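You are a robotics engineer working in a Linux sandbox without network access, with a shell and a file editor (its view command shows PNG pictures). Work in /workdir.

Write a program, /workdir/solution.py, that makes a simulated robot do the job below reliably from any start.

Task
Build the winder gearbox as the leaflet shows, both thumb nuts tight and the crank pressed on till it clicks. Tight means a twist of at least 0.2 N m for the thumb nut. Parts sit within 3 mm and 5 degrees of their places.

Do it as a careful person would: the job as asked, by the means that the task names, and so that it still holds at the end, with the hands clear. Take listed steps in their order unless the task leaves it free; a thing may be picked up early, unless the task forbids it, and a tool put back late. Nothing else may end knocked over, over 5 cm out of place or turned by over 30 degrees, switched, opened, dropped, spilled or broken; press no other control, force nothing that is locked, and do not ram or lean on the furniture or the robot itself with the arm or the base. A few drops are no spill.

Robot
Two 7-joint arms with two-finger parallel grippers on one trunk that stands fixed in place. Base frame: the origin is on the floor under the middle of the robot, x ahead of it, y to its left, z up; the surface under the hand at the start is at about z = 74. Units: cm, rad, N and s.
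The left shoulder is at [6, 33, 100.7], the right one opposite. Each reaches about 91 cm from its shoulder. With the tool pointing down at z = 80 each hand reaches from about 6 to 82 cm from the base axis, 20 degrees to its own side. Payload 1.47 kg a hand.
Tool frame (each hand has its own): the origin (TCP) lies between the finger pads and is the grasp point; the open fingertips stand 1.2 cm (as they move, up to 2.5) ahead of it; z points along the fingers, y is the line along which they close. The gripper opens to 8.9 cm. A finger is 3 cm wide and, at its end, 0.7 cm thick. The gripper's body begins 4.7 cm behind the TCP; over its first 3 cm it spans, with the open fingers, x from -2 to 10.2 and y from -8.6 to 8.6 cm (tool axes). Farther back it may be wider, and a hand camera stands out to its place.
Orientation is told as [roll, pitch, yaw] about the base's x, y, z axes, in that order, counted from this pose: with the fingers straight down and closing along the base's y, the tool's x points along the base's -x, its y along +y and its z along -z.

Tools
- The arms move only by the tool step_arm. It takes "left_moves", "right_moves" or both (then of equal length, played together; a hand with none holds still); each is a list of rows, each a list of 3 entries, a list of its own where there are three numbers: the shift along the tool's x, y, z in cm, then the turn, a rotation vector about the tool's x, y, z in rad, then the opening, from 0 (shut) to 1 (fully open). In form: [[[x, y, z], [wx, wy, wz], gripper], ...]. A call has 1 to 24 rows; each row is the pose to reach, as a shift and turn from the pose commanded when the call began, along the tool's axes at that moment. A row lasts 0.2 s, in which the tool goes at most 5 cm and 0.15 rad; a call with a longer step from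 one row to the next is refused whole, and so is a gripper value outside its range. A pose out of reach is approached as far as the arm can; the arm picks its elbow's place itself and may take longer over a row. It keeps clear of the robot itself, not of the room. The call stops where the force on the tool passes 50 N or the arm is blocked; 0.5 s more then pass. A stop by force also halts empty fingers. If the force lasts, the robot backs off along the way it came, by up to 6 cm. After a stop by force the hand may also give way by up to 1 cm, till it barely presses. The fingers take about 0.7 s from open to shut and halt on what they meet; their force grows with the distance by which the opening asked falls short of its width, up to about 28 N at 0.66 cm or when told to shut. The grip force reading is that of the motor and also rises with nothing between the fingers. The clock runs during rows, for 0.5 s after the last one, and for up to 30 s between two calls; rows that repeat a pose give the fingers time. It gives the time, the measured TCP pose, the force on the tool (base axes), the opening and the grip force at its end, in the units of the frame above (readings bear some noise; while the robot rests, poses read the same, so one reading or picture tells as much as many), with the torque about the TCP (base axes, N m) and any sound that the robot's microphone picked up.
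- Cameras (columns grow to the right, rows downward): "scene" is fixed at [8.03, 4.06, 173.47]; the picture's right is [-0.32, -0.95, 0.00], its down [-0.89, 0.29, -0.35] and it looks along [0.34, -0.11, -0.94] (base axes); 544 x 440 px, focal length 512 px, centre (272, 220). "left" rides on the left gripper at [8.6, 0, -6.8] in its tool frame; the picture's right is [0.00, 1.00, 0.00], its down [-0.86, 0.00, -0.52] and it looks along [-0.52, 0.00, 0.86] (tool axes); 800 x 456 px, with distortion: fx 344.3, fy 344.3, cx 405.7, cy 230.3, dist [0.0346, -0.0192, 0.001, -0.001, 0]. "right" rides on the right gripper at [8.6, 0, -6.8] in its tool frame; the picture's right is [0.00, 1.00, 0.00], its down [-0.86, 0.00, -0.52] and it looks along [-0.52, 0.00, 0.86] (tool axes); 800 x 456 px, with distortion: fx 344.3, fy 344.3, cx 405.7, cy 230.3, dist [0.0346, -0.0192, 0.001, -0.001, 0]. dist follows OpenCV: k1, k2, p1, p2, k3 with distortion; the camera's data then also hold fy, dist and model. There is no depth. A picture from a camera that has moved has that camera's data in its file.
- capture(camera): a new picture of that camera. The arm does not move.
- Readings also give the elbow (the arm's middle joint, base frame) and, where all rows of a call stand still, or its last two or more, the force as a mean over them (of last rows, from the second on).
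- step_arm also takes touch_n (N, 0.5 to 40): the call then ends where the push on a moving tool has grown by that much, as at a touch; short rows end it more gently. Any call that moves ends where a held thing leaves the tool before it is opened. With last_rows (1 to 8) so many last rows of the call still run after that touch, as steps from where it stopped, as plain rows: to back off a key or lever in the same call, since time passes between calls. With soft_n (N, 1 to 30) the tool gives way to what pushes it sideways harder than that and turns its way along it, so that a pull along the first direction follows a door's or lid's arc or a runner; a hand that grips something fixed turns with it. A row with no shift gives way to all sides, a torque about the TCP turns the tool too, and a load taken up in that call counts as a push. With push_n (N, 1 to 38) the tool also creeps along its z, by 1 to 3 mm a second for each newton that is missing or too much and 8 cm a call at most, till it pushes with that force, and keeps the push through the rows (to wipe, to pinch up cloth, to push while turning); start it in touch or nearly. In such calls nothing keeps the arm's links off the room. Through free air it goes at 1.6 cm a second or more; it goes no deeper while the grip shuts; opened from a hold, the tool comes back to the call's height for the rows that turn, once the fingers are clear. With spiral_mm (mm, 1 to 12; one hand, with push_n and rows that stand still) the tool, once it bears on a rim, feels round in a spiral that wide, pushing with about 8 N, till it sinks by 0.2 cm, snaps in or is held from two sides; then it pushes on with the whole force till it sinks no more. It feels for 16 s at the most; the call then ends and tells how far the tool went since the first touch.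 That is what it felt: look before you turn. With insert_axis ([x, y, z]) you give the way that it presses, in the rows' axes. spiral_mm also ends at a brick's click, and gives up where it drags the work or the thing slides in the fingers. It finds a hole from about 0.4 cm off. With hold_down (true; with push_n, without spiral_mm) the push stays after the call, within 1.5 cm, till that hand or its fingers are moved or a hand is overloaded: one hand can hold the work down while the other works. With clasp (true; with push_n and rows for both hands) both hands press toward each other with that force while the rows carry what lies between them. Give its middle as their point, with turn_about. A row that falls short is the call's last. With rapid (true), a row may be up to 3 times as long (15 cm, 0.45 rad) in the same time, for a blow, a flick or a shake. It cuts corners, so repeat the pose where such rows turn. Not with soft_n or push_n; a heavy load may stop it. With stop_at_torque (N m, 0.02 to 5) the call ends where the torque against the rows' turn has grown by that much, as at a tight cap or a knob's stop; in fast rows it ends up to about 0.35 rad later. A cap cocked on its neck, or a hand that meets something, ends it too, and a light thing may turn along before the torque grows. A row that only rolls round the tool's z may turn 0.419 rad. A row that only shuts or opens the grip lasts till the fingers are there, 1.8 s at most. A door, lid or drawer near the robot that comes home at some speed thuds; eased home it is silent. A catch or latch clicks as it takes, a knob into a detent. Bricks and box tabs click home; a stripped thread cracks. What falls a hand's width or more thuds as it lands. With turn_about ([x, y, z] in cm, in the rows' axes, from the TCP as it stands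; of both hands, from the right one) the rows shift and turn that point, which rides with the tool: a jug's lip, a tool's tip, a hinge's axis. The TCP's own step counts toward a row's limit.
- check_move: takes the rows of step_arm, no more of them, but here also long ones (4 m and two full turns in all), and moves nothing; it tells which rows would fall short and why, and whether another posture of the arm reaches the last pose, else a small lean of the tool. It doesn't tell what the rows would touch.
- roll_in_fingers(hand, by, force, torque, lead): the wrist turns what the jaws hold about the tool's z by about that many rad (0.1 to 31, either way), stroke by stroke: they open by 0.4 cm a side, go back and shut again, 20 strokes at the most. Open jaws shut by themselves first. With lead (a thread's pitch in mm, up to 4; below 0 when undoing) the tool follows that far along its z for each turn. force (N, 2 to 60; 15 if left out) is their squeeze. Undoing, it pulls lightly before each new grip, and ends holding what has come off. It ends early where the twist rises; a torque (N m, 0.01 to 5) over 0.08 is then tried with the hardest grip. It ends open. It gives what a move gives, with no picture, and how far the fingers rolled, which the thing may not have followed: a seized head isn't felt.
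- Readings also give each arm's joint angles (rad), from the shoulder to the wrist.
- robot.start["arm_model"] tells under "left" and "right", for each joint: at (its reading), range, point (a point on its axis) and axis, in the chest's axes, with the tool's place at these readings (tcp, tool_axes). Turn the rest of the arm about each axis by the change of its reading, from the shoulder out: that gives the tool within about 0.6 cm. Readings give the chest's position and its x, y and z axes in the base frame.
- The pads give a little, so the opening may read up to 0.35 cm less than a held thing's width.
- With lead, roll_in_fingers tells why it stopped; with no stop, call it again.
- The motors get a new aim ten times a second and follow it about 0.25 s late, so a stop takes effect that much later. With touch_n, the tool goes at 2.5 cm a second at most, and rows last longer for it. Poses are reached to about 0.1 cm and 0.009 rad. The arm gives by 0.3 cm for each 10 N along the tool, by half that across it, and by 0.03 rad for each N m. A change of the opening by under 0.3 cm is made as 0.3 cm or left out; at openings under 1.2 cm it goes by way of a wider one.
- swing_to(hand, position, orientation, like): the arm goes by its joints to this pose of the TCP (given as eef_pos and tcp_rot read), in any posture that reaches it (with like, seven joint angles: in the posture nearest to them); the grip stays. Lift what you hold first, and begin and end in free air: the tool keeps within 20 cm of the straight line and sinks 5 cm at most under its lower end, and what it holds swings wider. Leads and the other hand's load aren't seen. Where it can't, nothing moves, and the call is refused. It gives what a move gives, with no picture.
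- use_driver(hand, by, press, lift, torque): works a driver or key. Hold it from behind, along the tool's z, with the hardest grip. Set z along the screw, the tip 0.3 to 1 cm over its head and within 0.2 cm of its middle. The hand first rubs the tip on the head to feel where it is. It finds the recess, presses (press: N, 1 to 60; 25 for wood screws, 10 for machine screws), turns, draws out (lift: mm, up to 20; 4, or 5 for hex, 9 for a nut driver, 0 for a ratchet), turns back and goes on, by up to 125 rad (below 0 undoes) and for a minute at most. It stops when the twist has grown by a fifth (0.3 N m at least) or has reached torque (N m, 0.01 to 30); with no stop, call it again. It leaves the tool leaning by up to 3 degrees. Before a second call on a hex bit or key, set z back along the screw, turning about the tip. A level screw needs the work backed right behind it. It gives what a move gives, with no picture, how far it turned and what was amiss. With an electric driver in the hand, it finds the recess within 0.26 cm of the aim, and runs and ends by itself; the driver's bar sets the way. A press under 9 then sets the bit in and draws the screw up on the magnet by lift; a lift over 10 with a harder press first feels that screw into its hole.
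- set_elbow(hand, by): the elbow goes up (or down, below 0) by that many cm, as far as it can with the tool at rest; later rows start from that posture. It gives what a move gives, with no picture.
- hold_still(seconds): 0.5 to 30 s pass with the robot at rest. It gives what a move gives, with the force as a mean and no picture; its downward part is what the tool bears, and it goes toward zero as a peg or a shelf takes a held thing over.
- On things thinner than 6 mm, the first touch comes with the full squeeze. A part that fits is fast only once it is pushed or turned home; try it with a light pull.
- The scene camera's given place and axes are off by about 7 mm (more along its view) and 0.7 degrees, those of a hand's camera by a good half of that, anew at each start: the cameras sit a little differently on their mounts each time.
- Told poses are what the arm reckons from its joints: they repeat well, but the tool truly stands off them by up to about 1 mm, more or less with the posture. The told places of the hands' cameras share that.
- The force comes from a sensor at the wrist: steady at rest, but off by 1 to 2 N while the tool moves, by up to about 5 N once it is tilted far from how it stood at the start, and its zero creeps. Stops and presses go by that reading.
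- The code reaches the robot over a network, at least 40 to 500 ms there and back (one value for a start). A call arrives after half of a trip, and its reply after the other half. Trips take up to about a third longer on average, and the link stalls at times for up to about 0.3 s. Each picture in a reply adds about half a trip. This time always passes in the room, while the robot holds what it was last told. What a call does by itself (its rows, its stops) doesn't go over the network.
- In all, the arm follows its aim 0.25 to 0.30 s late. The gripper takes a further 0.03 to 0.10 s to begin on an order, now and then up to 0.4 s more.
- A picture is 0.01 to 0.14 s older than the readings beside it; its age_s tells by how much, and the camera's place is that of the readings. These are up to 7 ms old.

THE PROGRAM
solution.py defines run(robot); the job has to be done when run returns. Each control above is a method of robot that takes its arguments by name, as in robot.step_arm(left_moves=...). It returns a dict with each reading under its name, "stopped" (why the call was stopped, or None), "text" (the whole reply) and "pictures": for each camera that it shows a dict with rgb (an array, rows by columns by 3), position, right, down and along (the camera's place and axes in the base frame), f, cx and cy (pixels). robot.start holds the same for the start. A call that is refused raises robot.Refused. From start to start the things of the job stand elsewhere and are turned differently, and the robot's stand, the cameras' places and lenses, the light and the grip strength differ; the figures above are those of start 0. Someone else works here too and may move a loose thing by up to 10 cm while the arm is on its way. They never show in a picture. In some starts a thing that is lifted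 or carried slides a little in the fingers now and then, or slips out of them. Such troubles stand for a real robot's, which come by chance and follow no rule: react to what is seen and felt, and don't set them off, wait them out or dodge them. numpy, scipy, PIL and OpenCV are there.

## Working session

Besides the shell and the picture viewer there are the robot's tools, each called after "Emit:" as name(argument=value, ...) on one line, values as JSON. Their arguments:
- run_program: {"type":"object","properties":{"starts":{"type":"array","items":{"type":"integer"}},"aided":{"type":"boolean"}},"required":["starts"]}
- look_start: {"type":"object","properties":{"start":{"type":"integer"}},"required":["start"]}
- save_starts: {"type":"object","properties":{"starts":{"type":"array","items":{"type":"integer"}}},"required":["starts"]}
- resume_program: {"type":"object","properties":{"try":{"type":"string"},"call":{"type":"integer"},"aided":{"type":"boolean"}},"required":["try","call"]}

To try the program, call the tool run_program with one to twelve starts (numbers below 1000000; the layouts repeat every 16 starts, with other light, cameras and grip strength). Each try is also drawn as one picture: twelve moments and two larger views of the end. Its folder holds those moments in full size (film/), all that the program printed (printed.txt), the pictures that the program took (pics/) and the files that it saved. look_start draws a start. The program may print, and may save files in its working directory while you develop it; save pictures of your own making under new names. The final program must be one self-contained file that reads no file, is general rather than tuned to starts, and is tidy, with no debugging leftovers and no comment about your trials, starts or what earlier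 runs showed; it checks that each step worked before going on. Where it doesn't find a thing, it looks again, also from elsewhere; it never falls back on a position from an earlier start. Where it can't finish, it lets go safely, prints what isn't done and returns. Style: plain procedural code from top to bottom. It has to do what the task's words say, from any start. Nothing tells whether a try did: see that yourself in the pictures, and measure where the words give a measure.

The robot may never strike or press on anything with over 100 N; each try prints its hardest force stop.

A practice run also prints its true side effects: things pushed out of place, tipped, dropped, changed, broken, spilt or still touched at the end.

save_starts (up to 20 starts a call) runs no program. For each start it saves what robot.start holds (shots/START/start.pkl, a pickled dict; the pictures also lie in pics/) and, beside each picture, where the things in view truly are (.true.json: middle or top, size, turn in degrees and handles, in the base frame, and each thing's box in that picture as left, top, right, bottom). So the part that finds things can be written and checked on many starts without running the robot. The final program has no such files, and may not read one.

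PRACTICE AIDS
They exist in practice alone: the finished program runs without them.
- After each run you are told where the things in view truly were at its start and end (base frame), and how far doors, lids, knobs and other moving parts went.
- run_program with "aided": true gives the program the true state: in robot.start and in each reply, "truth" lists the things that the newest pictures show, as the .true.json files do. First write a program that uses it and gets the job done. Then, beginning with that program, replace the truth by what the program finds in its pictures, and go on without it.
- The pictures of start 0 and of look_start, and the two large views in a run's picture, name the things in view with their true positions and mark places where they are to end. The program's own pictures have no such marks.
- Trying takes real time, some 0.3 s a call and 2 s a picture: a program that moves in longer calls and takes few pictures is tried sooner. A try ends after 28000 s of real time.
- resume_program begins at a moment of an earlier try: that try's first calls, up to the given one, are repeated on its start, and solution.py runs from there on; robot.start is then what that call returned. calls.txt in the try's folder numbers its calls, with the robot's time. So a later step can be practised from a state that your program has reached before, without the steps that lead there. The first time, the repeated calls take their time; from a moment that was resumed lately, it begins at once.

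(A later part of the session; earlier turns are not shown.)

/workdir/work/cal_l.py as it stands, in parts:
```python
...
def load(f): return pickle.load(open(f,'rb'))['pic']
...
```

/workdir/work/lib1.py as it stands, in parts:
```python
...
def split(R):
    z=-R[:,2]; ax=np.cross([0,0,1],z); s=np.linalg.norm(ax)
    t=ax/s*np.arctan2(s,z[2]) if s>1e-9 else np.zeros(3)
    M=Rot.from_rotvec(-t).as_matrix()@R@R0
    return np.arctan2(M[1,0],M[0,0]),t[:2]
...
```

```bash
mkdir -p /workdir/src; cd /workdir; cat > src/10_geometry.py <<'E'
"""Builds the winder gearbox: bearings, gears, spacers, plate, thumb nuts and crank."""
import cv2
import numpy as np
from scipy.optimize import least_squares
from scipy.spatial import cKDTree
from scipy.spatial.transform import Rotation

# ---------------------------------------------------------------------------------------------
# Frames (4 x 4 matrices; cm and rad)
# ---------------------------------------------------------------------------------------------

UP = np.array([0.0, 0.0, 1.0])
FINGERS_DOWN = np.diag([-1.0, 1.0, -1.0])


def unit(v):
    return np.asarray(v, float) / max(np.linalg.norm(v), 1e-9)


def wrap(angle):
    return (angle + np.pi) % (2 * np.pi) - np.pi


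def cross(a, b):
    return np.array([a[1] * b[2] - a[2] * b[1], a[2] * b[0] - a[0] * b[2], a[0] * b[1] - a[1] * b[0]])


def turn(rotvec):
    return cv2.Rodrigues(np.asarray(rotvec, float))[0]


def rotvec_of(R):
    return Rotation.from_matrix(R).as_rotvec()


def turn_between(a, b):
    """The shortest rotation that takes the unit vector a to the unit vector b."""
    axis = cross(a, b)
    if np.linalg.norm(axis) < 1e-9 and a @ b < 0:
        return turn(np.pi * unit(cross(a, [0.6, 0.8, 0.1])))
    return turn(unit(axis) * np.arctan2(np.linalg.norm(axis), a @ b))


def angle_between(a, b):
    return np.arctan2(np.linalg.norm(cross(a, b)), a @ b)


def heading(v):
    return np.arctan2(v[1], v[0])


def level(angle):
    return np.array([np.cos(angle), np.sin(angle), 0.0])


def frame(place=(0, 0, 0), axes=None):
    T = np.eye(4)
    T[:3, 3] = place
    if axes is not None:
        T[:3, :3] = axes
    return T


def inverse(T):
    return frame(-T[:3, :3].T @ T[:3, 3], T[:3, :3].T)


def apply(T, points):
    return np.asarray(points, float) @ T[:3, :3].T + T[:3, 3]


def shifted(T, by):
    return frame(T[:3, 3] + by, T[:3, :3])


def turned(T, R, pivot):
    return frame(pivot + R @ (T[:3, 3] - pivot), R @ T[:3, :3])


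def tool_axes(yaw, lean=(0, 0, 0)):
    """Fingers down and turned by yaw, then leaned by a level rotation vector."""
    return turn(lean) @ turn(UP * yaw) @ FINGERS_DOWN


def yaw_and_lean(axes):
    lean = turn_between(UP, -axes[:, 2])
    return heading((lean.T @ axes @ FINGERS_DOWN)[:, 0]), rotvec_of(lean)


E
cat > src/20_shapes.py <<'E'
# ---------------------------------------------------------------------------------------------
# The parts. Each has its origin in the middle of its underside and its axis along z.
# ---------------------------------------------------------------------------------------------

TABLE_Z = 74.0
SEAT_PITCH, STUD_PITCH = 3.63, 8.26
SOLE_TOP, BLOCK_TOP, STUD_TOP = 1.0, 1.9, 7.5
DOT_SIDE, DOT_TOP = -3.33, 1.03
GEARS = ("spool pinion", "double gear", "crank gear")


def circle(radius, z, x=0.0, y=0.0, count=32):
    a = np.arange(count) * 2 * np.pi / count
    return np.c_[x + radius * np.cos(a), y + radius * np.sin(a), np.full(count, z)]


def drum(radius, z0, z1, x=0.0, bevel=0.0):
    rings = [circle(radius, z0 + bevel, x), circle(radius, z1 - bevel, x)]
    if bevel:
        rings += [circle(radius - bevel, z0, x), circle(radius - bevel, z1, x)]
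    return np.vstack(rings)


def slab(length, width, corner, z0, z1):
    return np.vstack([circle(corner, z, sx * (length / 2 - corner), sy * (width / 2 - corner), 20)
                      for z in (z0, z1) for sx in (-1, 1) for sy in (-1, 1)])


def wheel(count, tip, z0, z1):
    """A disc and its teeth, which run to a ridge at both ends."""
    root = tip - 0.45
    tooth = [(r, side * half, z) for r, half in ((root - 0.05, 0.19), (tip - 0.2, 0.15), (tip, 0.08))
             for side in (-1, 1) for z in (z0 + 0.15, z1 - 0.15)]
    tooth += [(r, 0.0, z) for r in (root, tip) for z in (z0, z1)]
    return [drum(root, z0, z1)] + [np.array(tooth) @ turn(UP * 2 * np.pi * k / count).T for k in range(count)]


def shaft(length):
    return [drum(0.485, 0, length, bevel=0.1), drum(0.7, 0.9, 4.6)]


# Convex pieces whose union is the part.
PIECES = {
    "bearing": [drum(1.3, 0, 0.8)],
    "thumb nut": [drum(1.33, 0, 1.2)],
    "spacer": [drum(0.8, 0, 4.0)],
    "spool pinion": shaft(6.05) + wheel(12, 1.38, 1.1, 2.1),
    "double gear": shaft(6.05) + wheel(24, 2.6, 1.1, 2.1) + wheel(12, 1.38, 2.0, 3.5),
    "crank gear": shaft(7.9) + wheel(24, 2.6, 2.35, 3.35),
    "plate": [slab(18.8, 4.4, 1.0, 0, 0.9)],
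    "crank": [drum(1.0, 0, 1.2), np.vstack([drum(1.0, 1.2, 2.1), drum(0.8, 1.2, 2.1, 4.2)]),
              drum(0.72, 2.1, 4.6, 4.2, bevel=0.15)],
}
COLOUR = {"bearing": "red", "thumb nut": "brass", "spacer": "white", "spool pinion": "yellow",
          "double gear": "teal", "crank gear": "orange", "plate": "purple", "crank": "orange"}
TEETH = {"spool pinion": 12, "double gear": 12, "crank gear": 24}

# The base's x runs from its CRANK end to its SPOOL end, its coloured dots lie toward -y.
SOLE = slab(22.0, 9.0, 0.5, 0, SOLE_TOP)
BLOCK = slab(18.8, 4.4, 1.0, SOLE_TOP, BLOCK_TOP)
STUDS = [drum(0.42, BLOCK_TOP, STUD_TOP, side * STUD_PITCH) for side in (-1, 1)]
DOTS = {"orange": -SEAT_PITCH, "teal": 0.0, "yellow": SEAT_PITCH}


def fingertip(width):
    """How far the fingertips stand ahead of the TCP at this opening."""
    return np.sqrt(5.5 ** 2 - (width / 2 - 0.93) ** 2) - 2.98


def gripper_boxes(width):
    """The gripper as boxes (lowest corner, highest corner) in the tool frame, fingers first."""
    tip, y = fingertip(width), width / 2
    half = [((-1.5, y, tip - 4.1), (1.5, y + 0.7, tip)),
            ((-0.8, y, tip - 4.2), (0.8, y + 1.3, tip - 1.0)),
            ((-1.5, y + 0.1, -5.0), (1.5, y + 1.8, tip - 4.0)),
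            ((-0.8, y + 1.0, -7.0), (0.8, y + 3.4, tip - 5.0)),
            ((-0.8, y + 2.0, -8.5), (0.8, min(y + 5.1, 8.7), tip - 6.2))]
    mirrored = [((lo[0], -hi[1], lo[2]), (hi[0], -lo[1], hi[2])) for lo, hi in half]
    body = [((-2.6, -5.2, -8.0), (2.6, 5.2, -4.7)), ((-3.9, -5.2, -17.0), (3.9, 5.2, -8.0)),
            ((-5.9, -1.8, -12.4), (-3.0, 1.8, -8.0)), ((7.0, -1.4, -10.2), (10.6, 1.4, -6.4)),
            ((3.0, -0.6, -13.0), (8.0, 0.6, -9.0))]
    return np.array(half + mirrored + body, float)


def box_corners(boxes):
    pick = np.array([(i, j, k) for i in (0, 1) for j in (0, 1) for k in (0, 1)])
    return boxes[:, pick, np.arange(3)]


E
cat > src/30_views.py <<'E'
# ---------------------------------------------------------------------------------------------
# Pictures, and fitting a shape's outline to their edges
# ---------------------------------------------------------------------------------------------

# Middle and half width of the hue (degrees), and the least saturation.
HUES = {"red": (0, 15, 0.28), "orange": (24, 12, 0.30), "brass": (42, 13, 0.38), "yellow": (48, 14, 0.36),
        "teal": (186, 20, 0.22), "purple": (260, 32, 0.22), "green": (118, 48, 0.08)}


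def make_view(picture, correction, tool=None, width=None):
    told = frame(picture["position"],
                 Rotation.from_matrix(np.array([picture[k] for k in ("right", "down", "along")]).T).as_matrix())
    rgb = cv2.GaussianBlur(picture["rgb"].astype(np.float32) / 255, (0, 0), 0.6)
    lens = np.array([[picture["f"], 0, picture["cx"]], [0, picture.get("fy", picture["f"]), picture["cy"]], [0, 0, 1]])
    return {"told": told, "pose": told @ correction, "rgb": rgb, "lens": lens,
            "dist": np.array(picture.get("dist", np.zeros(5)), float), "tool": tool, "width": width, "maps": {}}


def project(view, points):
    X = (np.asarray(points, float) - view["pose"][:3, 3]) @ view["pose"][:3, :3]
    depth = np.maximum(X[..., 2], 0.5)
    x, y = X[..., 0] / depth, X[..., 1] / depth
    k1, k2, p1, p2, k3 = view["dist"]
    r2 = np.minimum(x * x + y * y, 2.2)
    gain = 1 + r2 * (k1 + r2 * (k2 + r2 * k3))
    K = view["lens"]
    return np.stack([(x * gain + 2 * p1 * x * y + p2 * (r2 + 2 * x * x)) * K[0, 0] + K[0, 2],
                     (y * gain + p1 * (r2 + 2 * y * y) + 2 * p2 * x * y) * K[1, 1] + K[1, 2]], -1)


def rays(view, pixels):
    x = cv2.undistortPoints(np.array(pixels, float).reshape(-1, 1, 2), view["lens"], view["dist"]).reshape(-1, 2)
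    return np.c_[x, np.ones(len(x))] @ view["pose"][:3, :3].T


def on_plane(view, pixels, z):
    eye, d = view["pose"][:3, 3], rays(view, pixels)
    return eye + d * (z - eye[2]) / np.minimum(d[:, 2:], -1e-3)


def in_picture(view, pixels, margin=0):
    rows, columns = view["rgb"].shape[:2]
    return ((pixels[..., 0] >= margin) & (pixels[..., 0] <= columns - 1 - margin)
            & (pixels[..., 1] >= margin) & (pixels[..., 1] <= rows - 1 - margin))


def sample(image, pixels):
    grid = np.asarray(pixels, np.float32).reshape(len(pixels), -1, 2)
    values = cv2.remap(image, grid[..., 0], grid[..., 1], cv2.INTER_LINEAR, borderMode=cv2.BORDER_REPLICATE)
    return values.reshape(pixels.shape[:-1] + image.shape[2:])


def ramp(x, low, high):
    return np.clip((x - low) / (high - low), 0, 1)


def colour_map(view, colour):
    """How well each pixel matches a colour, from 0 to 1."""
    maps = view["maps"]
    if "hsv" not in maps:
        maps["hsv"] = cv2.split(cv2.cvtColor(view["rgb"], cv2.COLOR_RGB2HSV))
    if colour not in maps:
        hue, saturation, value = maps["hsv"]
        if colour in HUES:
            middle, half, least = HUES[colour]
            off = np.abs((hue - middle + 180) % 360 - 180)
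            maps[colour] = (ramp(off, half + 4, half - 4) * ramp(saturation, 0.6 * least, 1.4 * least)
                            * ramp(value, 0.03, 0.08))
        elif colour == "bright":
            maps[colour] = np.log(view["rgb"].mean(2) + 0.04)
        elif colour == "dark":
            maps[colour] = -colour_map(view, "bright")
        elif colour == "white":
            maps[colour] = 0.6 * np.log(view["rgb"].min(2) + 0.04) - 0.5 * colour_map(view, "green")
    return maps[colour]


def draw_pieces(mask, view, T, pieces, origin=(0, 0), scale=1.0):
    for piece in pieces:
        pixels = (project(view, apply(T, piece)) - origin) * scale
        hull = cv2.convexHull(np.clip(pixels * 16, -1e6, 1e6).astype(np.int32))
        cv2.fillConvexPoly(mask, hull, 1, cv2.LINE_8, 4)
    return mask


def hidden_mask(view, blockers=()):
    """The pixels behind the hand's own fingers or behind other shapes, given as (pose, pieces)."""
    if "fingers" not in view["maps"]:
        mask = np.zeros(view["rgb"].shape[:2], np.uint8)
        if view["tool"] is not None:
            draw_pieces(mask, view, view["tool"], box_corners(gripper_boxes(view["width"])[:11]))
        view["maps"]["fingers"] = mask
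    mask = view["maps"]["fingers"].copy()
    for T, pieces in blockers:
        draw_pieces(mask, view, T, pieces)
    return cv2.dilate(mask, np.ones((5, 5), np.uint8))


def silhouette(view, T, pieces, covered_by=(), spacing=2.5):
    """Points of the pieces (in their own frame) on their outline in the picture, with outward normals."""
    starts, ends = [], []
    for piece in pieces:
        hull = cv2.convexHull(project(view, apply(T, piece)).astype(np.float32), returnPoints=False).ravel()
        starts.append(piece[hull])
        ends.append(piece[np.roll(hull, -1)])
    starts, ends = np.vstack(starts), np.vstack(ends)
    a, b = project(view, apply(T, starts)), project(view, apply(T, ends))
    length = np.linalg.norm(b - a, axis=1) + 1e-9
    passed = np.cumsum(length)
    marks = np.arange(spacing / 2, passed[-1], max(spacing, passed[-1] / 3000))
    edge = np.searchsorted(passed, marks)
    points = ends[edge] + (starts - ends)[edge] * ((passed[edge] - marks) / length[edge])[:, None]
    normals = ((b - a) / length[:, None])[edge][:, ::-1] * [1, -1]
    if len(pieces) + len(covered_by) > 1:
        pixels = project(view, apply(T, points))
        low = np.clip(pixels.min(0) - 4, -50, 900)
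        size = ((np.clip(pixels.max(0) + 4, low + 1, 950) - low) * 3).astype(int) + 1
        mask = draw_pieces(np.zeros(size[::-1], np.uint8), view, T, list(pieces) + list(covered_by), low, 3)
        free = np.ones(len(points), bool)
        for out in (0.6, 2.0):
            at = np.clip(np.round((pixels + normals * out - low) * 3).astype(int), 0, size - 1)
            free &= mask[at[:, 1], at[:, 0]] == 0
        points, normals = points[free], normals[free]
    return points, normals


def ring_edge(view, T, radius, z, x=0.0, y=0.0, inward=False):
    points, normals = silhouette(view, T, [circle(radius, z, x, y, 64)], spacing=2.0)
    return points, -normals if inward else normals


def outline(view, kind, T):
    """The edges that a shape shows, as (points, normals, the colour on their inner side)."""
    if kind == "base":
        return ([ring_edge(view, T, 0.49, DOT_TOP, x, DOT_SIDE) + (colour,) for colour, x in DOTS.items()]
                + [silhouette(view, T, [BLOCK], STUDS, 8.0) + ("dark",)])
    height = PIECES[kind][0][:, 2].max()
    face = height if apply(inverse(T), view["pose"][:3, 3])[2] > height / 2 else 0.0
    if kind == "bearing":
        return [ring_edge(view, T, 1.08, face) + ("red",), ring_edge(view, T, 0.67, face, inward=True) + ("red",)]
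    if kind == "thumb nut":
        return [ring_edge(view, T, 1.3, face) + ("bright",), ring_edge(view, T, 0.41, face, inward=True) + ("bright",)]
    if kind == "spacer":
        return [silhouette(view, T, PIECES[kind]) + ("white",), ring_edge(view, T, 0.43, face, inward=True) + ("bright",)]
    if kind == "crank":
        hub, arm, handle = PIECES[kind]
        return [silhouette(view, T, [hub, arm], [handle]) + ("orange",),
                silhouette(view, T, [handle], [hub, arm]) + ("dark",)]
    return [silhouette(view, T, PIECES[kind], spacing=6.0 if kind == "plate" else 2.0) + (COLOUR[kind],)]


def find_edges(view, pixels, normals, colour, reach):
    """Along each normal: the offset at which the colour ends, and whether it does end there."""
    steps = np.arange(-reach - 3, reach + 3.1, 0.5)
    line = pixels[:, None] + normals[:, None] * steps[:, None]
    profile = sample(colour_map(view, colour), line)
    drop = profile[:, 4:-8] - profile[:, 8:-4]
    best = np.argmax(drop * np.exp(-0.5 * (steps[6:-6] / reach) ** 2), 1)
    rows = np.arange(len(pixels))
    found = drop[rows, best] > (0.25 if colour in HUES else 0.10)
    window = sample(view["rgb"], line)[rows[:, None], best[:, None] + 6 + np.arange(-4, 5)]
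    change = np.einsum("nkc,nc->nk", np.diff(window, axis=1), window[:, -1] - window[:, 0])
    weight = np.maximum(change, 0) ** 2 + 1e-12
    return steps[best + 6] + weight @ np.arange(-1.75, 2, 0.5) / weight.sum(1), found


def match_outline(view, kind, T, hidden, reach):
    """The outline's visible points, their normals, the edge pixels found for them and which were found."""
    matches = [(np.zeros((0, 3)), np.zeros((0, 2)), np.zeros((0, 2)), np.zeros(0, bool))]
    for points, normals, colour in outline(view, kind, T):
        pixels = project(view, apply(T, points))
        seen = in_picture(view, pixels, 4)
        seen[seen] = hidden[pixels[seen, 1].astype(int), pixels[seen, 0].astype(int)] == 0
        if seen.any():
            offset, found = find_edges(view, pixels[seen], normals[seen], colour, reach)
            matches.append((points[seen], normals[seen], pixels[seen] + normals[seen] * offset[:, None], found))
    return [np.concatenate(column) for column in zip(*matches)]


def fit_pose(views, kind, T, doubt, reaches=(8, 4, 2, 2), axes=None, pivot=None, blockers=()):
    """Moves a shape onto its edges in the views. doubt: how far the pose may be off, as shifts along and
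    turns about the axes. Returns the pose, the share of the outline that fits and its count of points."""
    axes = T[:3, :3] if axes is None else axes
    pivot = apply(T, PIECES[kind][0].mean(0) if kind in PIECES else np.zeros(3)) if pivot is None else pivot
    doubt = np.maximum(np.array(doubt, float), 1e-6)
    hidden = [hidden_mask(view, blockers) for view in views]

    def moved(d):
        return shifted(turned(T, turn(axes @ d[3:]), pivot), axes @ d[:3])

    def misses(d, matches):
        pose = moved(d)
        return np.concatenate([((project(view, apply(pose, points)) - edges) * normals).sum(1)
                               for view, (points, normals, edges, _) in zip(views, matches)])

    d = np.zeros(6)
    for reach in reaches:
        matches = [match_outline(view, kind, moved(d), mask, reach) for view, mask in zip(views, hidden)]
        found = np.concatenate([m[3] for m in matches])
        if found.sum() < 8:
            return T, 0.0, len(found)
        miss = misses(d, matches)
        J = np.stack([misses(d + 1e-4 * e, matches) - miss for e in np.eye(6)], 1) / 1e-4
        step = np.zeros(6)
        for scale in (reach, reach / 2, reach / 4, reach / 4):
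            weight = found / (1 + ((miss + J @ step) / max(scale, 0.5)) ** 2) ** 2
            step = -np.linalg.solve(J.T @ (J * weight[:, None]) + np.diag(doubt ** -2),
                                    J.T @ (weight * miss) + d / doubt ** 2)
        d = d + step
    return moved(d), np.mean(found & (np.abs(misses(d, matches)) < 1.0)), len(found)


E
cat > work/dev.py <<'E'
import glob,pickle,json,time
for _f in sorted(glob.glob('/workdir/src/*.py')): exec(compile(open(_f).read(),_f,'exec'),globals())
np.set_printoptions(precision=3,suppress=True,linewidth=200)
def corr(c): return frame(c[:3],turn(c[3:]))
def pkl_view(f,hand,c):
    d=pickle.load(open(f,'rb')); l=d['last']
    tool=frame(l[hand+'_eef_pos'],Rotation.from_euler('xyz',l[hand+'_tcp_rot']).as_matrix()@FINGERS_DOWN)
    return make_view(d['pic'],corr(c),tool,l[hand+'_grip_width'])
def overlay(view,items,size=260,zoom=3,centre=None,blockers=()):
    hid=hidden_mask(view,blockers); ms=[match_outline(view,k,T,hid,2)+[T] for k,T in items]
    if centre is None: 
        k,T=items[0]; centre=project(view,apply(T,np.vstack(PIECES[k]).mean(0) if k in PIECES else np.zeros(3)))
    o=np.array(centre)-size/2
    M=np.array([[zoom,0,-o[0]*zoom],[0,zoom,-o[1]*zoom]])
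    im=cv2.warpAffine((view['rgb'][:,:,::-1]**0.8*255).astype(np.uint8),M,(int(size*zoom),int(size*zoom)),flags=cv2.INTER_CUBIC)
    for pts,n,e,f,T in ms:
        px=project(view,apply(T,pts)); ok=f&(np.abs(((px-e)*n).sum(1))<1)
        for p,k in zip(px,ok): cv2.circle(im,tuple(((p-o)*zoom*8).astype(int)),6,(0,255,0) if k else (255,0,255),-1,cv2.LINE_AA,3)
    return im
def grid(ims,cols,name='/workdir/work/m.png'):
    ims=list(ims)
    while len(ims)%cols: ims.append(ims[0]*0)
    cv2.imwrite(name,np.vstack([np.hstack(ims[k:k+cols]) for k in range(0,len(ims),cols)]))
E
cat > work/a.py <<'E'
exec(open('/workdir/work/dev.py').read())
cl=np.load('work/c_left0.npy'); cr=np.load('work/c_right0.npy')
for s in range(0,16,3):
    d=pickle.load(open(f'shots/{s}/start.pkl','rb'))
    for h in('left','right'):
        v=make_view(d['pictures'][h],np.eye(4)); tool=frame(d[h+'_eef_pos'],Rotation.from_euler('xyz',d[h+'_tcp_rot']).as_matrix()@FINGERS_DOWN)
        M=inverse(tool)@v['told']; print(s,h,M[:3,3],M[:3,2],v['lens'][0],v['dist'])
ims=[]
for n,k,c in(('cg_side','crank gear',[67.8,23,74.05]),('dg_side','double gear',[48.2,28.7,74.05]),('sp_side','spool pinion',[47.5,18.3,74.35]),('holder_top','double gear',[48.2,28.7,74.05]),('holder_top','spool pinion',[47.5,18.3,74.35])):
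    v=pkl_view(f'runs/003_start0/{n}.pkl','left',cl); t=time.time()
    res=[fit_pose([v],k,frame(c,turn(UP*a)),[.3,.3,.05,.002,.002,.2]) for a in np.arange(4)*2*np.pi/TEETH[k]/4]
    T,q,n=max(res,key=lambda r:r[1]); print(k,T[:3,3],[round(r[1],2) for r in res],n,time.time()-t)
    ims.append(overlay(v,[(k,T)],200,2.6))
v=pkl_view('runs/003_start0/crank_top.pkl','left',cl)
ex=level(np.radians(-94)); ez=cross(ex,UP); R=np.c_[ex,cross(ez,ex),ez]
T,q,n=fit_pose([v],'crank',frame(np.array([32.7,27.9,75])-2*ex-2.3*ez,R),[.3,.3,.3,.1,.1,.1]); print(T,q,n); ims.append(overlay(v,[('crank',T)],200,2.6))
grid(ims,3)
E
python3 work/a.py
```

```text
0 left [ 8.74  -0.033 -6.73 ] [-0.517 -0.     0.856] [344.3   0.  405.7] [ 0.035 -0.019  0.001 -0.001  0.   ]
0 right [ 8.74  0.03 -6.79] [-0.516 -0.     0.857] [344.3   0.  405.7] [ 0.035 -0.019  0.001 -0.001  0.   ]
3 left [ 8.7  -0.02 -6.75] [-0.517 -0.001  0.856] [344.3   0.  405.7] [ 0.035 -0.019  0.001 -0.001  0.   ]
3 right [ 8.71 -0.01 -6.81] [-0.517 -0.001  0.856] [344.3   0.  405.7] [ 0.035 -0.019  0.001 -0.001  0.   ]
6 left [ 8.61  0.09 -6.74] [-0.518  0.002  0.856] [344.3   0.  405.7] [ 0.035 -0.019  0.001 -0.001  0.   ]
6 right [ 8.59  0.   -6.8 ] [-0.518  0.001  0.856] [344.3   0.  405.7] [ 0.035 -0.019  0.001 -0.001  0.   ]
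9 left [ 8.6    0.026 -6.746] [-0.518 -0.     0.856] [344.3   0.  405.7] [ 0.035 -0.019  0.001 -0.001  0.   ]
9 right [ 8.594  0.013 -6.773] [-0.518  0.     0.855] [344.3   0.  405.7] [ 0.035 -0.019  0.001 -0.001  0.   ]
12 left [ 8.69  0.06 -6.77] [-0.517 -0.002  0.856] [344.3   0.  405.7] [ 0.035 -0.019  0.001 -0.001  0.   ]
12 right [ 8.68  0.08 -6.81] [-0.517 -0.001  0.856] [344.3   0.  405.7] [ 0.035 -0.019  0.001 -0.001  0.   ]
15 left [ 8.71  -0.053 -6.75 ] [-0.517  0.001  0.856] [344.3   0.  405.7] [ 0.035 -0.019  0.001 -0.001  0.   ]
15 right [ 8.7   0.   -6.78] [-0.517  0.     0.856] [344.3   0.  405.7] [ 0.035 -0.019  0.001 -0.001  0.   ]
crank gear [67.828 23.101 74.216] [np.float64(0.51), np.float64(0.5), np.float64(0.81), np.float64(0.82)] 319 0.13568735122680664
double gear [48.188 28.683 74.161] [np.float64(0.76), np.float64(0.72), np.float64(0.73), np.float64(0.75)] 302 0.1560056209564209
spool pinion [47.394 18.324 74.398] [np.float64(0.71), np.float64(0.73), np.float64(0.7), np.float64(0.71)] 211 0.09079813957214355
double gear [48.203 28.819 74.019] [np.float64(0.82), np.float64(0.82), np.float64(0.78), np.float64(0.78)] 239 0.14915776252746582
spool pinion [47.532 18.323 74.352] [np.float64(0.92), np.float64(0.92), np.float64(0.92), np.float64(0.92)] 132 0.08417463302612305
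[[-0.075 -0.071 -0.995 35.125]
 [-0.997  0.01   0.074 29.732]
 [ 0.005  0.997 -0.072 75.058]
 [ 0.     0.     0.     1.   ]] 0.9392523364485982 214
```

View /workdir/work/m.png

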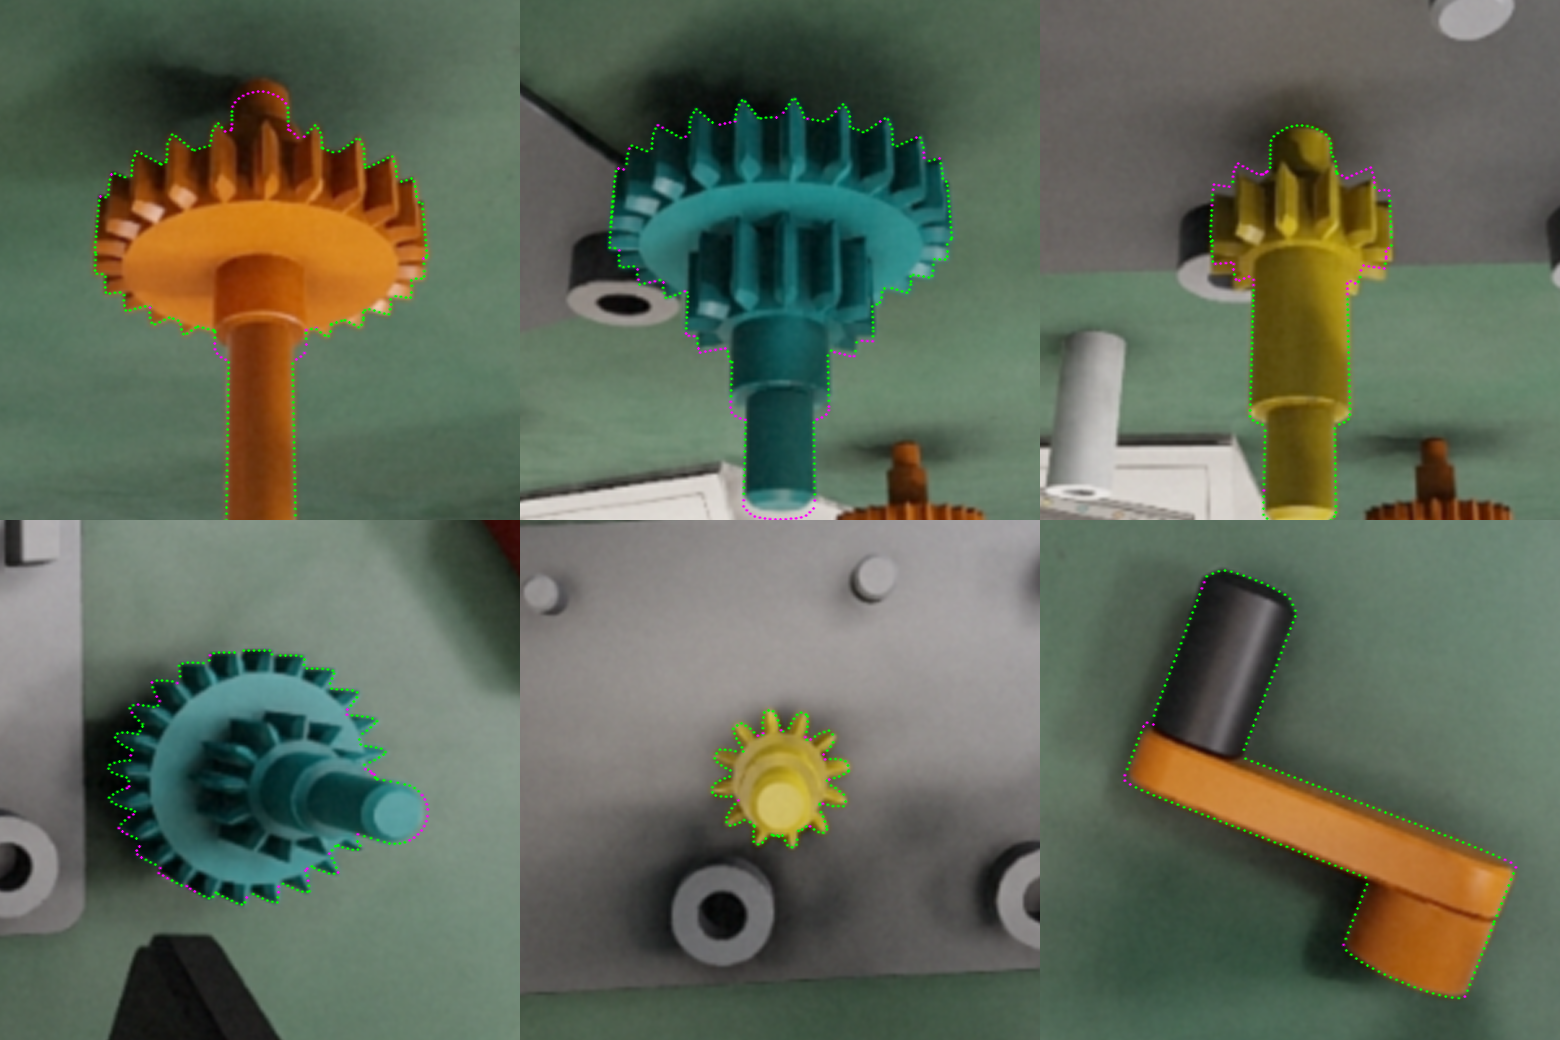

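```bash
cd /workdir && ls && ls src work runs && wc -l src/*.py work/*.py && cat src/10_geometry.py src/20_shapes.py
```

```text
pics
runs
shots
solution.py
src
start0
work
runs:
002_start0
003_start0
004_start0
005_start0
006_start0
007_start0

src:
10_geometry.py
20_shapes.py
30_views.py

work:
a.py
c_left0.npy
c_right0.npy
cal_l.py
cal_off.py
dev.py
leaf0.png
leaf1.png
leaf2.png
leaf3.png
leaf4.png
leaf5.png
leaf6.png
lib0.py
lib1.py
m.png
m2.png
meas.py
mont.py
sc0.png
sc1.png
sc2.png
sc3.png
   89 src/10_geometry.py
   89 src/20_shapes.py
  212 src/30_views.py
   17 work/a.py
   50 work/cal_l.py
   50 work/cal_off.py
   23 work/dev.py
   44 work/lib0.py
   66 work/lib1.py
   24 work/meas.py
   14 work/mont.py
  678 total
"""Builds the winder gearbox: bearings, gears, spacers, plate, thumb nuts and crank."""
import cv2
import numpy as np
from scipy.optimize import least_squares
from scipy.spatial import cKDTree
from scipy.spatial.transform import Rotation

# ---------------------------------------------------------------------------------------------
# Frames (4 x 4 matrices; cm and rad)
# ---------------------------------------------------------------------------------------------

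UP = np.array([0.0, 0.0, 1.0])
FINGERS_DOWN = np.diag([-1.0, 1.0, -1.0])


def unit(v):
    return np.asarray(v, float) / max(np.linalg.norm(v), 1e-9)


def wrap(angle):
    return (angle + np.pi) % (2 * np.pi) - np.pi


def cross(a, b):
    return np.array([a[1] * b[2] - a[2] * b[1], a[2] * b[0] - a[0] * b[2], a[0] * b[1] - a[1] * b[0]])


def turn(rotvec):
    return cv2.Rodrigues(np.asarray(rotvec, float))[0]


def rotvec_of(R):
    return Rotation.from_matrix(R).as_rotvec()


def turn_between(a, b):
    """The shortest rotation that takes the unit vector a to the unit vector b."""
    axis = cross(a, b)
    if np.linalg.norm(axis) < 1e-9 and a @ b < 0:
        return turn(np.pi * unit(cross(a, [0.6, 0.8, 0.1])))
    return turn(unit(axis) * np.arctan2(np.linalg.norm(axis), a @ b))


def angle_between(a, b):
    return np.arctan2(np.linalg.norm(cross(a, b)), a @ b)


def heading(v):
    return np.arctan2(v[1], v[0])


def level(angle):
    return np.array([np.cos(angle), np.sin(angle), 0.0])


def frame(place=(0, 0, 0), axes=None):
    T = np.eye(4)
    T[:3, 3] = place
    if axes is not None:
        T[:3, :3] = axes
    return T


def inverse(T):
    return frame(-T[:3, :3].T @ T[:3, 3], T[:3, :3].T)


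def apply(T, points):
    return np.asarray(points, float) @ T[:3, :3].T + T[:3, 3]


def shifted(T, by):
    return frame(T[:3, 3] + by, T[:3, :3])


def turned(T, R, pivot):
    return frame(pivot + R @ (T[:3, 3] - pivot), R @ T[:3, :3])


def tool_axes(yaw, lean=(0, 0, 0)):
    """Fingers down and turned by yaw, then leaned by a level rotation vector."""
    return turn(lean) @ turn(UP * yaw) @ FINGERS_DOWN


def yaw_and_lean(axes):
    lean = turn_between(UP, -axes[:, 2])
    return heading((lean.T @ axes @ FINGERS_DOWN)[:, 0]), rotvec_of(lean)


# ---------------------------------------------------------------------------------------------
# The parts. Each has its origin in the middle of its underside and its axis along z.
# ---------------------------------------------------------------------------------------------

TABLE_Z = 74.0
SEAT_PITCH, STUD_PITCH = 3.63, 8.26
SOLE_TOP, BLOCK_TOP, STUD_TOP = 1.0, 1.9, 7.5
DOT_SIDE, DOT_TOP = -3.33, 1.03
GEARS = ("spool pinion", "double gear", "crank gear")


def circle(radius, z, x=0.0, y=0.0, count=32):
    a = np.arange(count) * 2 * np.pi / count
    return np.c_[x + radius * np.cos(a), y + radius * np.sin(a), np.full(count, z)]


def drum(radius, z0, z1, x=0.0, bevel=0.0):
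    rings = [circle(radius, z0 + bevel, x), circle(radius, z1 - bevel, x)]
    if bevel:
        rings += [circle(radius - bevel, z0, x), circle(radius - bevel, z1, x)]
    return np.vstack(rings)


def slab(length, width, corner, z0, z1):
    return np.vstack([circle(corner, z, sx * (length / 2 - corner), sy * (width / 2 - corner), 20)
                      for z in (z0, z1) for sx in (-1, 1) for sy in (-1, 1)])


def wheel(count, tip, z0, z1):
    """A disc and its teeth, which run to a ridge at both ends."""
    root = tip - 0.45
    tooth = [(r, side * half, z) for r, half in ((root - 0.05, 0.19), (tip - 0.2, 0.15), (tip, 0.08))
             for side in (-1, 1) for z in (z0 + 0.15, z1 - 0.15)]
    tooth += [(r, 0.0, z) for r in (root, tip) for z in (z0, z1)]
    return [drum(root, z0, z1)] + [np.array(tooth) @ turn(UP * 2 * np.pi * k / count).T for k in range(count)]


def shaft(length):
    return [drum(0.485, 0, length, bevel=0.1), drum(0.7, 0.9, 4.6)]


# Convex pieces whose union is the part.
PIECES = {
    "bearing": [drum(1.3, 0, 0.8)],
    "thumb nut": [drum(1.33, 0, 1.2)],
    "spacer": [drum(0.8, 0, 4.0)],
    "spool pinion": shaft(6.05) + wheel(12, 1.38, 1.1, 2.1),
    "double gear": shaft(6.05) + wheel(24, 2.6, 1.1, 2.1) + wheel(12, 1.38, 2.0, 3.5),
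    "crank gear": shaft(7.9) + wheel(24, 2.6, 2.35, 3.35),
    "plate": [slab(18.8, 4.4, 1.0, 0, 0.9)],
    "crank": [drum(1.0, 0, 1.2), np.vstack([drum(1.0, 1.2, 2.1), drum(0.8, 1.2, 2.1, 4.2)]),
              drum(0.72, 2.1, 4.6, 4.2, bevel=0.15)],
}
COLOUR = {"bearing": "red", "thumb nut": "brass", "spacer": "white", "spool pinion": "yellow",
          "double gear": "teal", "crank gear": "orange", "plate": "purple", "crank": "orange"}
TEETH = {"spool pinion": 12, "double gear": 12, "crank gear": 24}

# The base's x runs from its CRANK end to its SPOOL end, its coloured dots lie toward -y.
SOLE = slab(22.0, 9.0, 0.5, 0, SOLE_TOP)
BLOCK = slab(18.8, 4.4, 1.0, SOLE_TOP, BLOCK_TOP)
STUDS = [drum(0.42, BLOCK_TOP, STUD_TOP, side * STUD_PITCH) for side in (-1, 1)]
DOTS = {"orange": -SEAT_PITCH, "teal": 0.0, "yellow": SEAT_PITCH}


def fingertip(width):
    """How far the fingertips stand ahead of the TCP at this opening."""
    return np.sqrt(5.5 ** 2 - (width / 2 - 0.93) ** 2) - 2.98


def gripper_boxes(width):
    """The gripper as boxes (lowest corner, highest corner) in the tool frame, fingers first."""
    tip, y = fingertip(width), width / 2
    half = [((-1.5, y, tip - 4.1), (1.5, y + 0.7, tip)),
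            ((-0.8, y, tip - 4.2), (0.8, y + 1.3, tip - 1.0)),
            ((-1.5, y + 0.1, -5.0), (1.5, y + 1.8, tip - 4.0)),
            ((-0.8, y + 1.0, -7.0), (0.8, y + 3.4, tip - 5.0)),
            ((-0.8, y + 2.0, -8.5), (0.8, min(y + 5.1, 8.7), tip - 6.2))]
    mirrored = [((lo[0], -hi[1], lo[2]), (hi[0], -lo[1], hi[2])) for lo, hi in half]
    body = [((-2.6, -5.2, -8.0), (2.6, 5.2, -4.7)), ((-3.9, -5.2, -17.0), (3.9, 5.2, -8.0)),
            ((-5.9, -1.8, -12.4), (-3.0, 1.8, -8.0)), ((7.0, -1.4, -10.2), (10.6, 1.4, -6.4)),
            ((3.0, -0.6, -13.0), (8.0, 0.6, -9.0))]
    return np.array(half + mirrored + body, float)


def box_corners(boxes):
    pick = np.array([(i, j, k) for i in (0, 1) for j in (0, 1) for k in (0, 1)])
    return boxes[:, pick, np.arange(3)]
```

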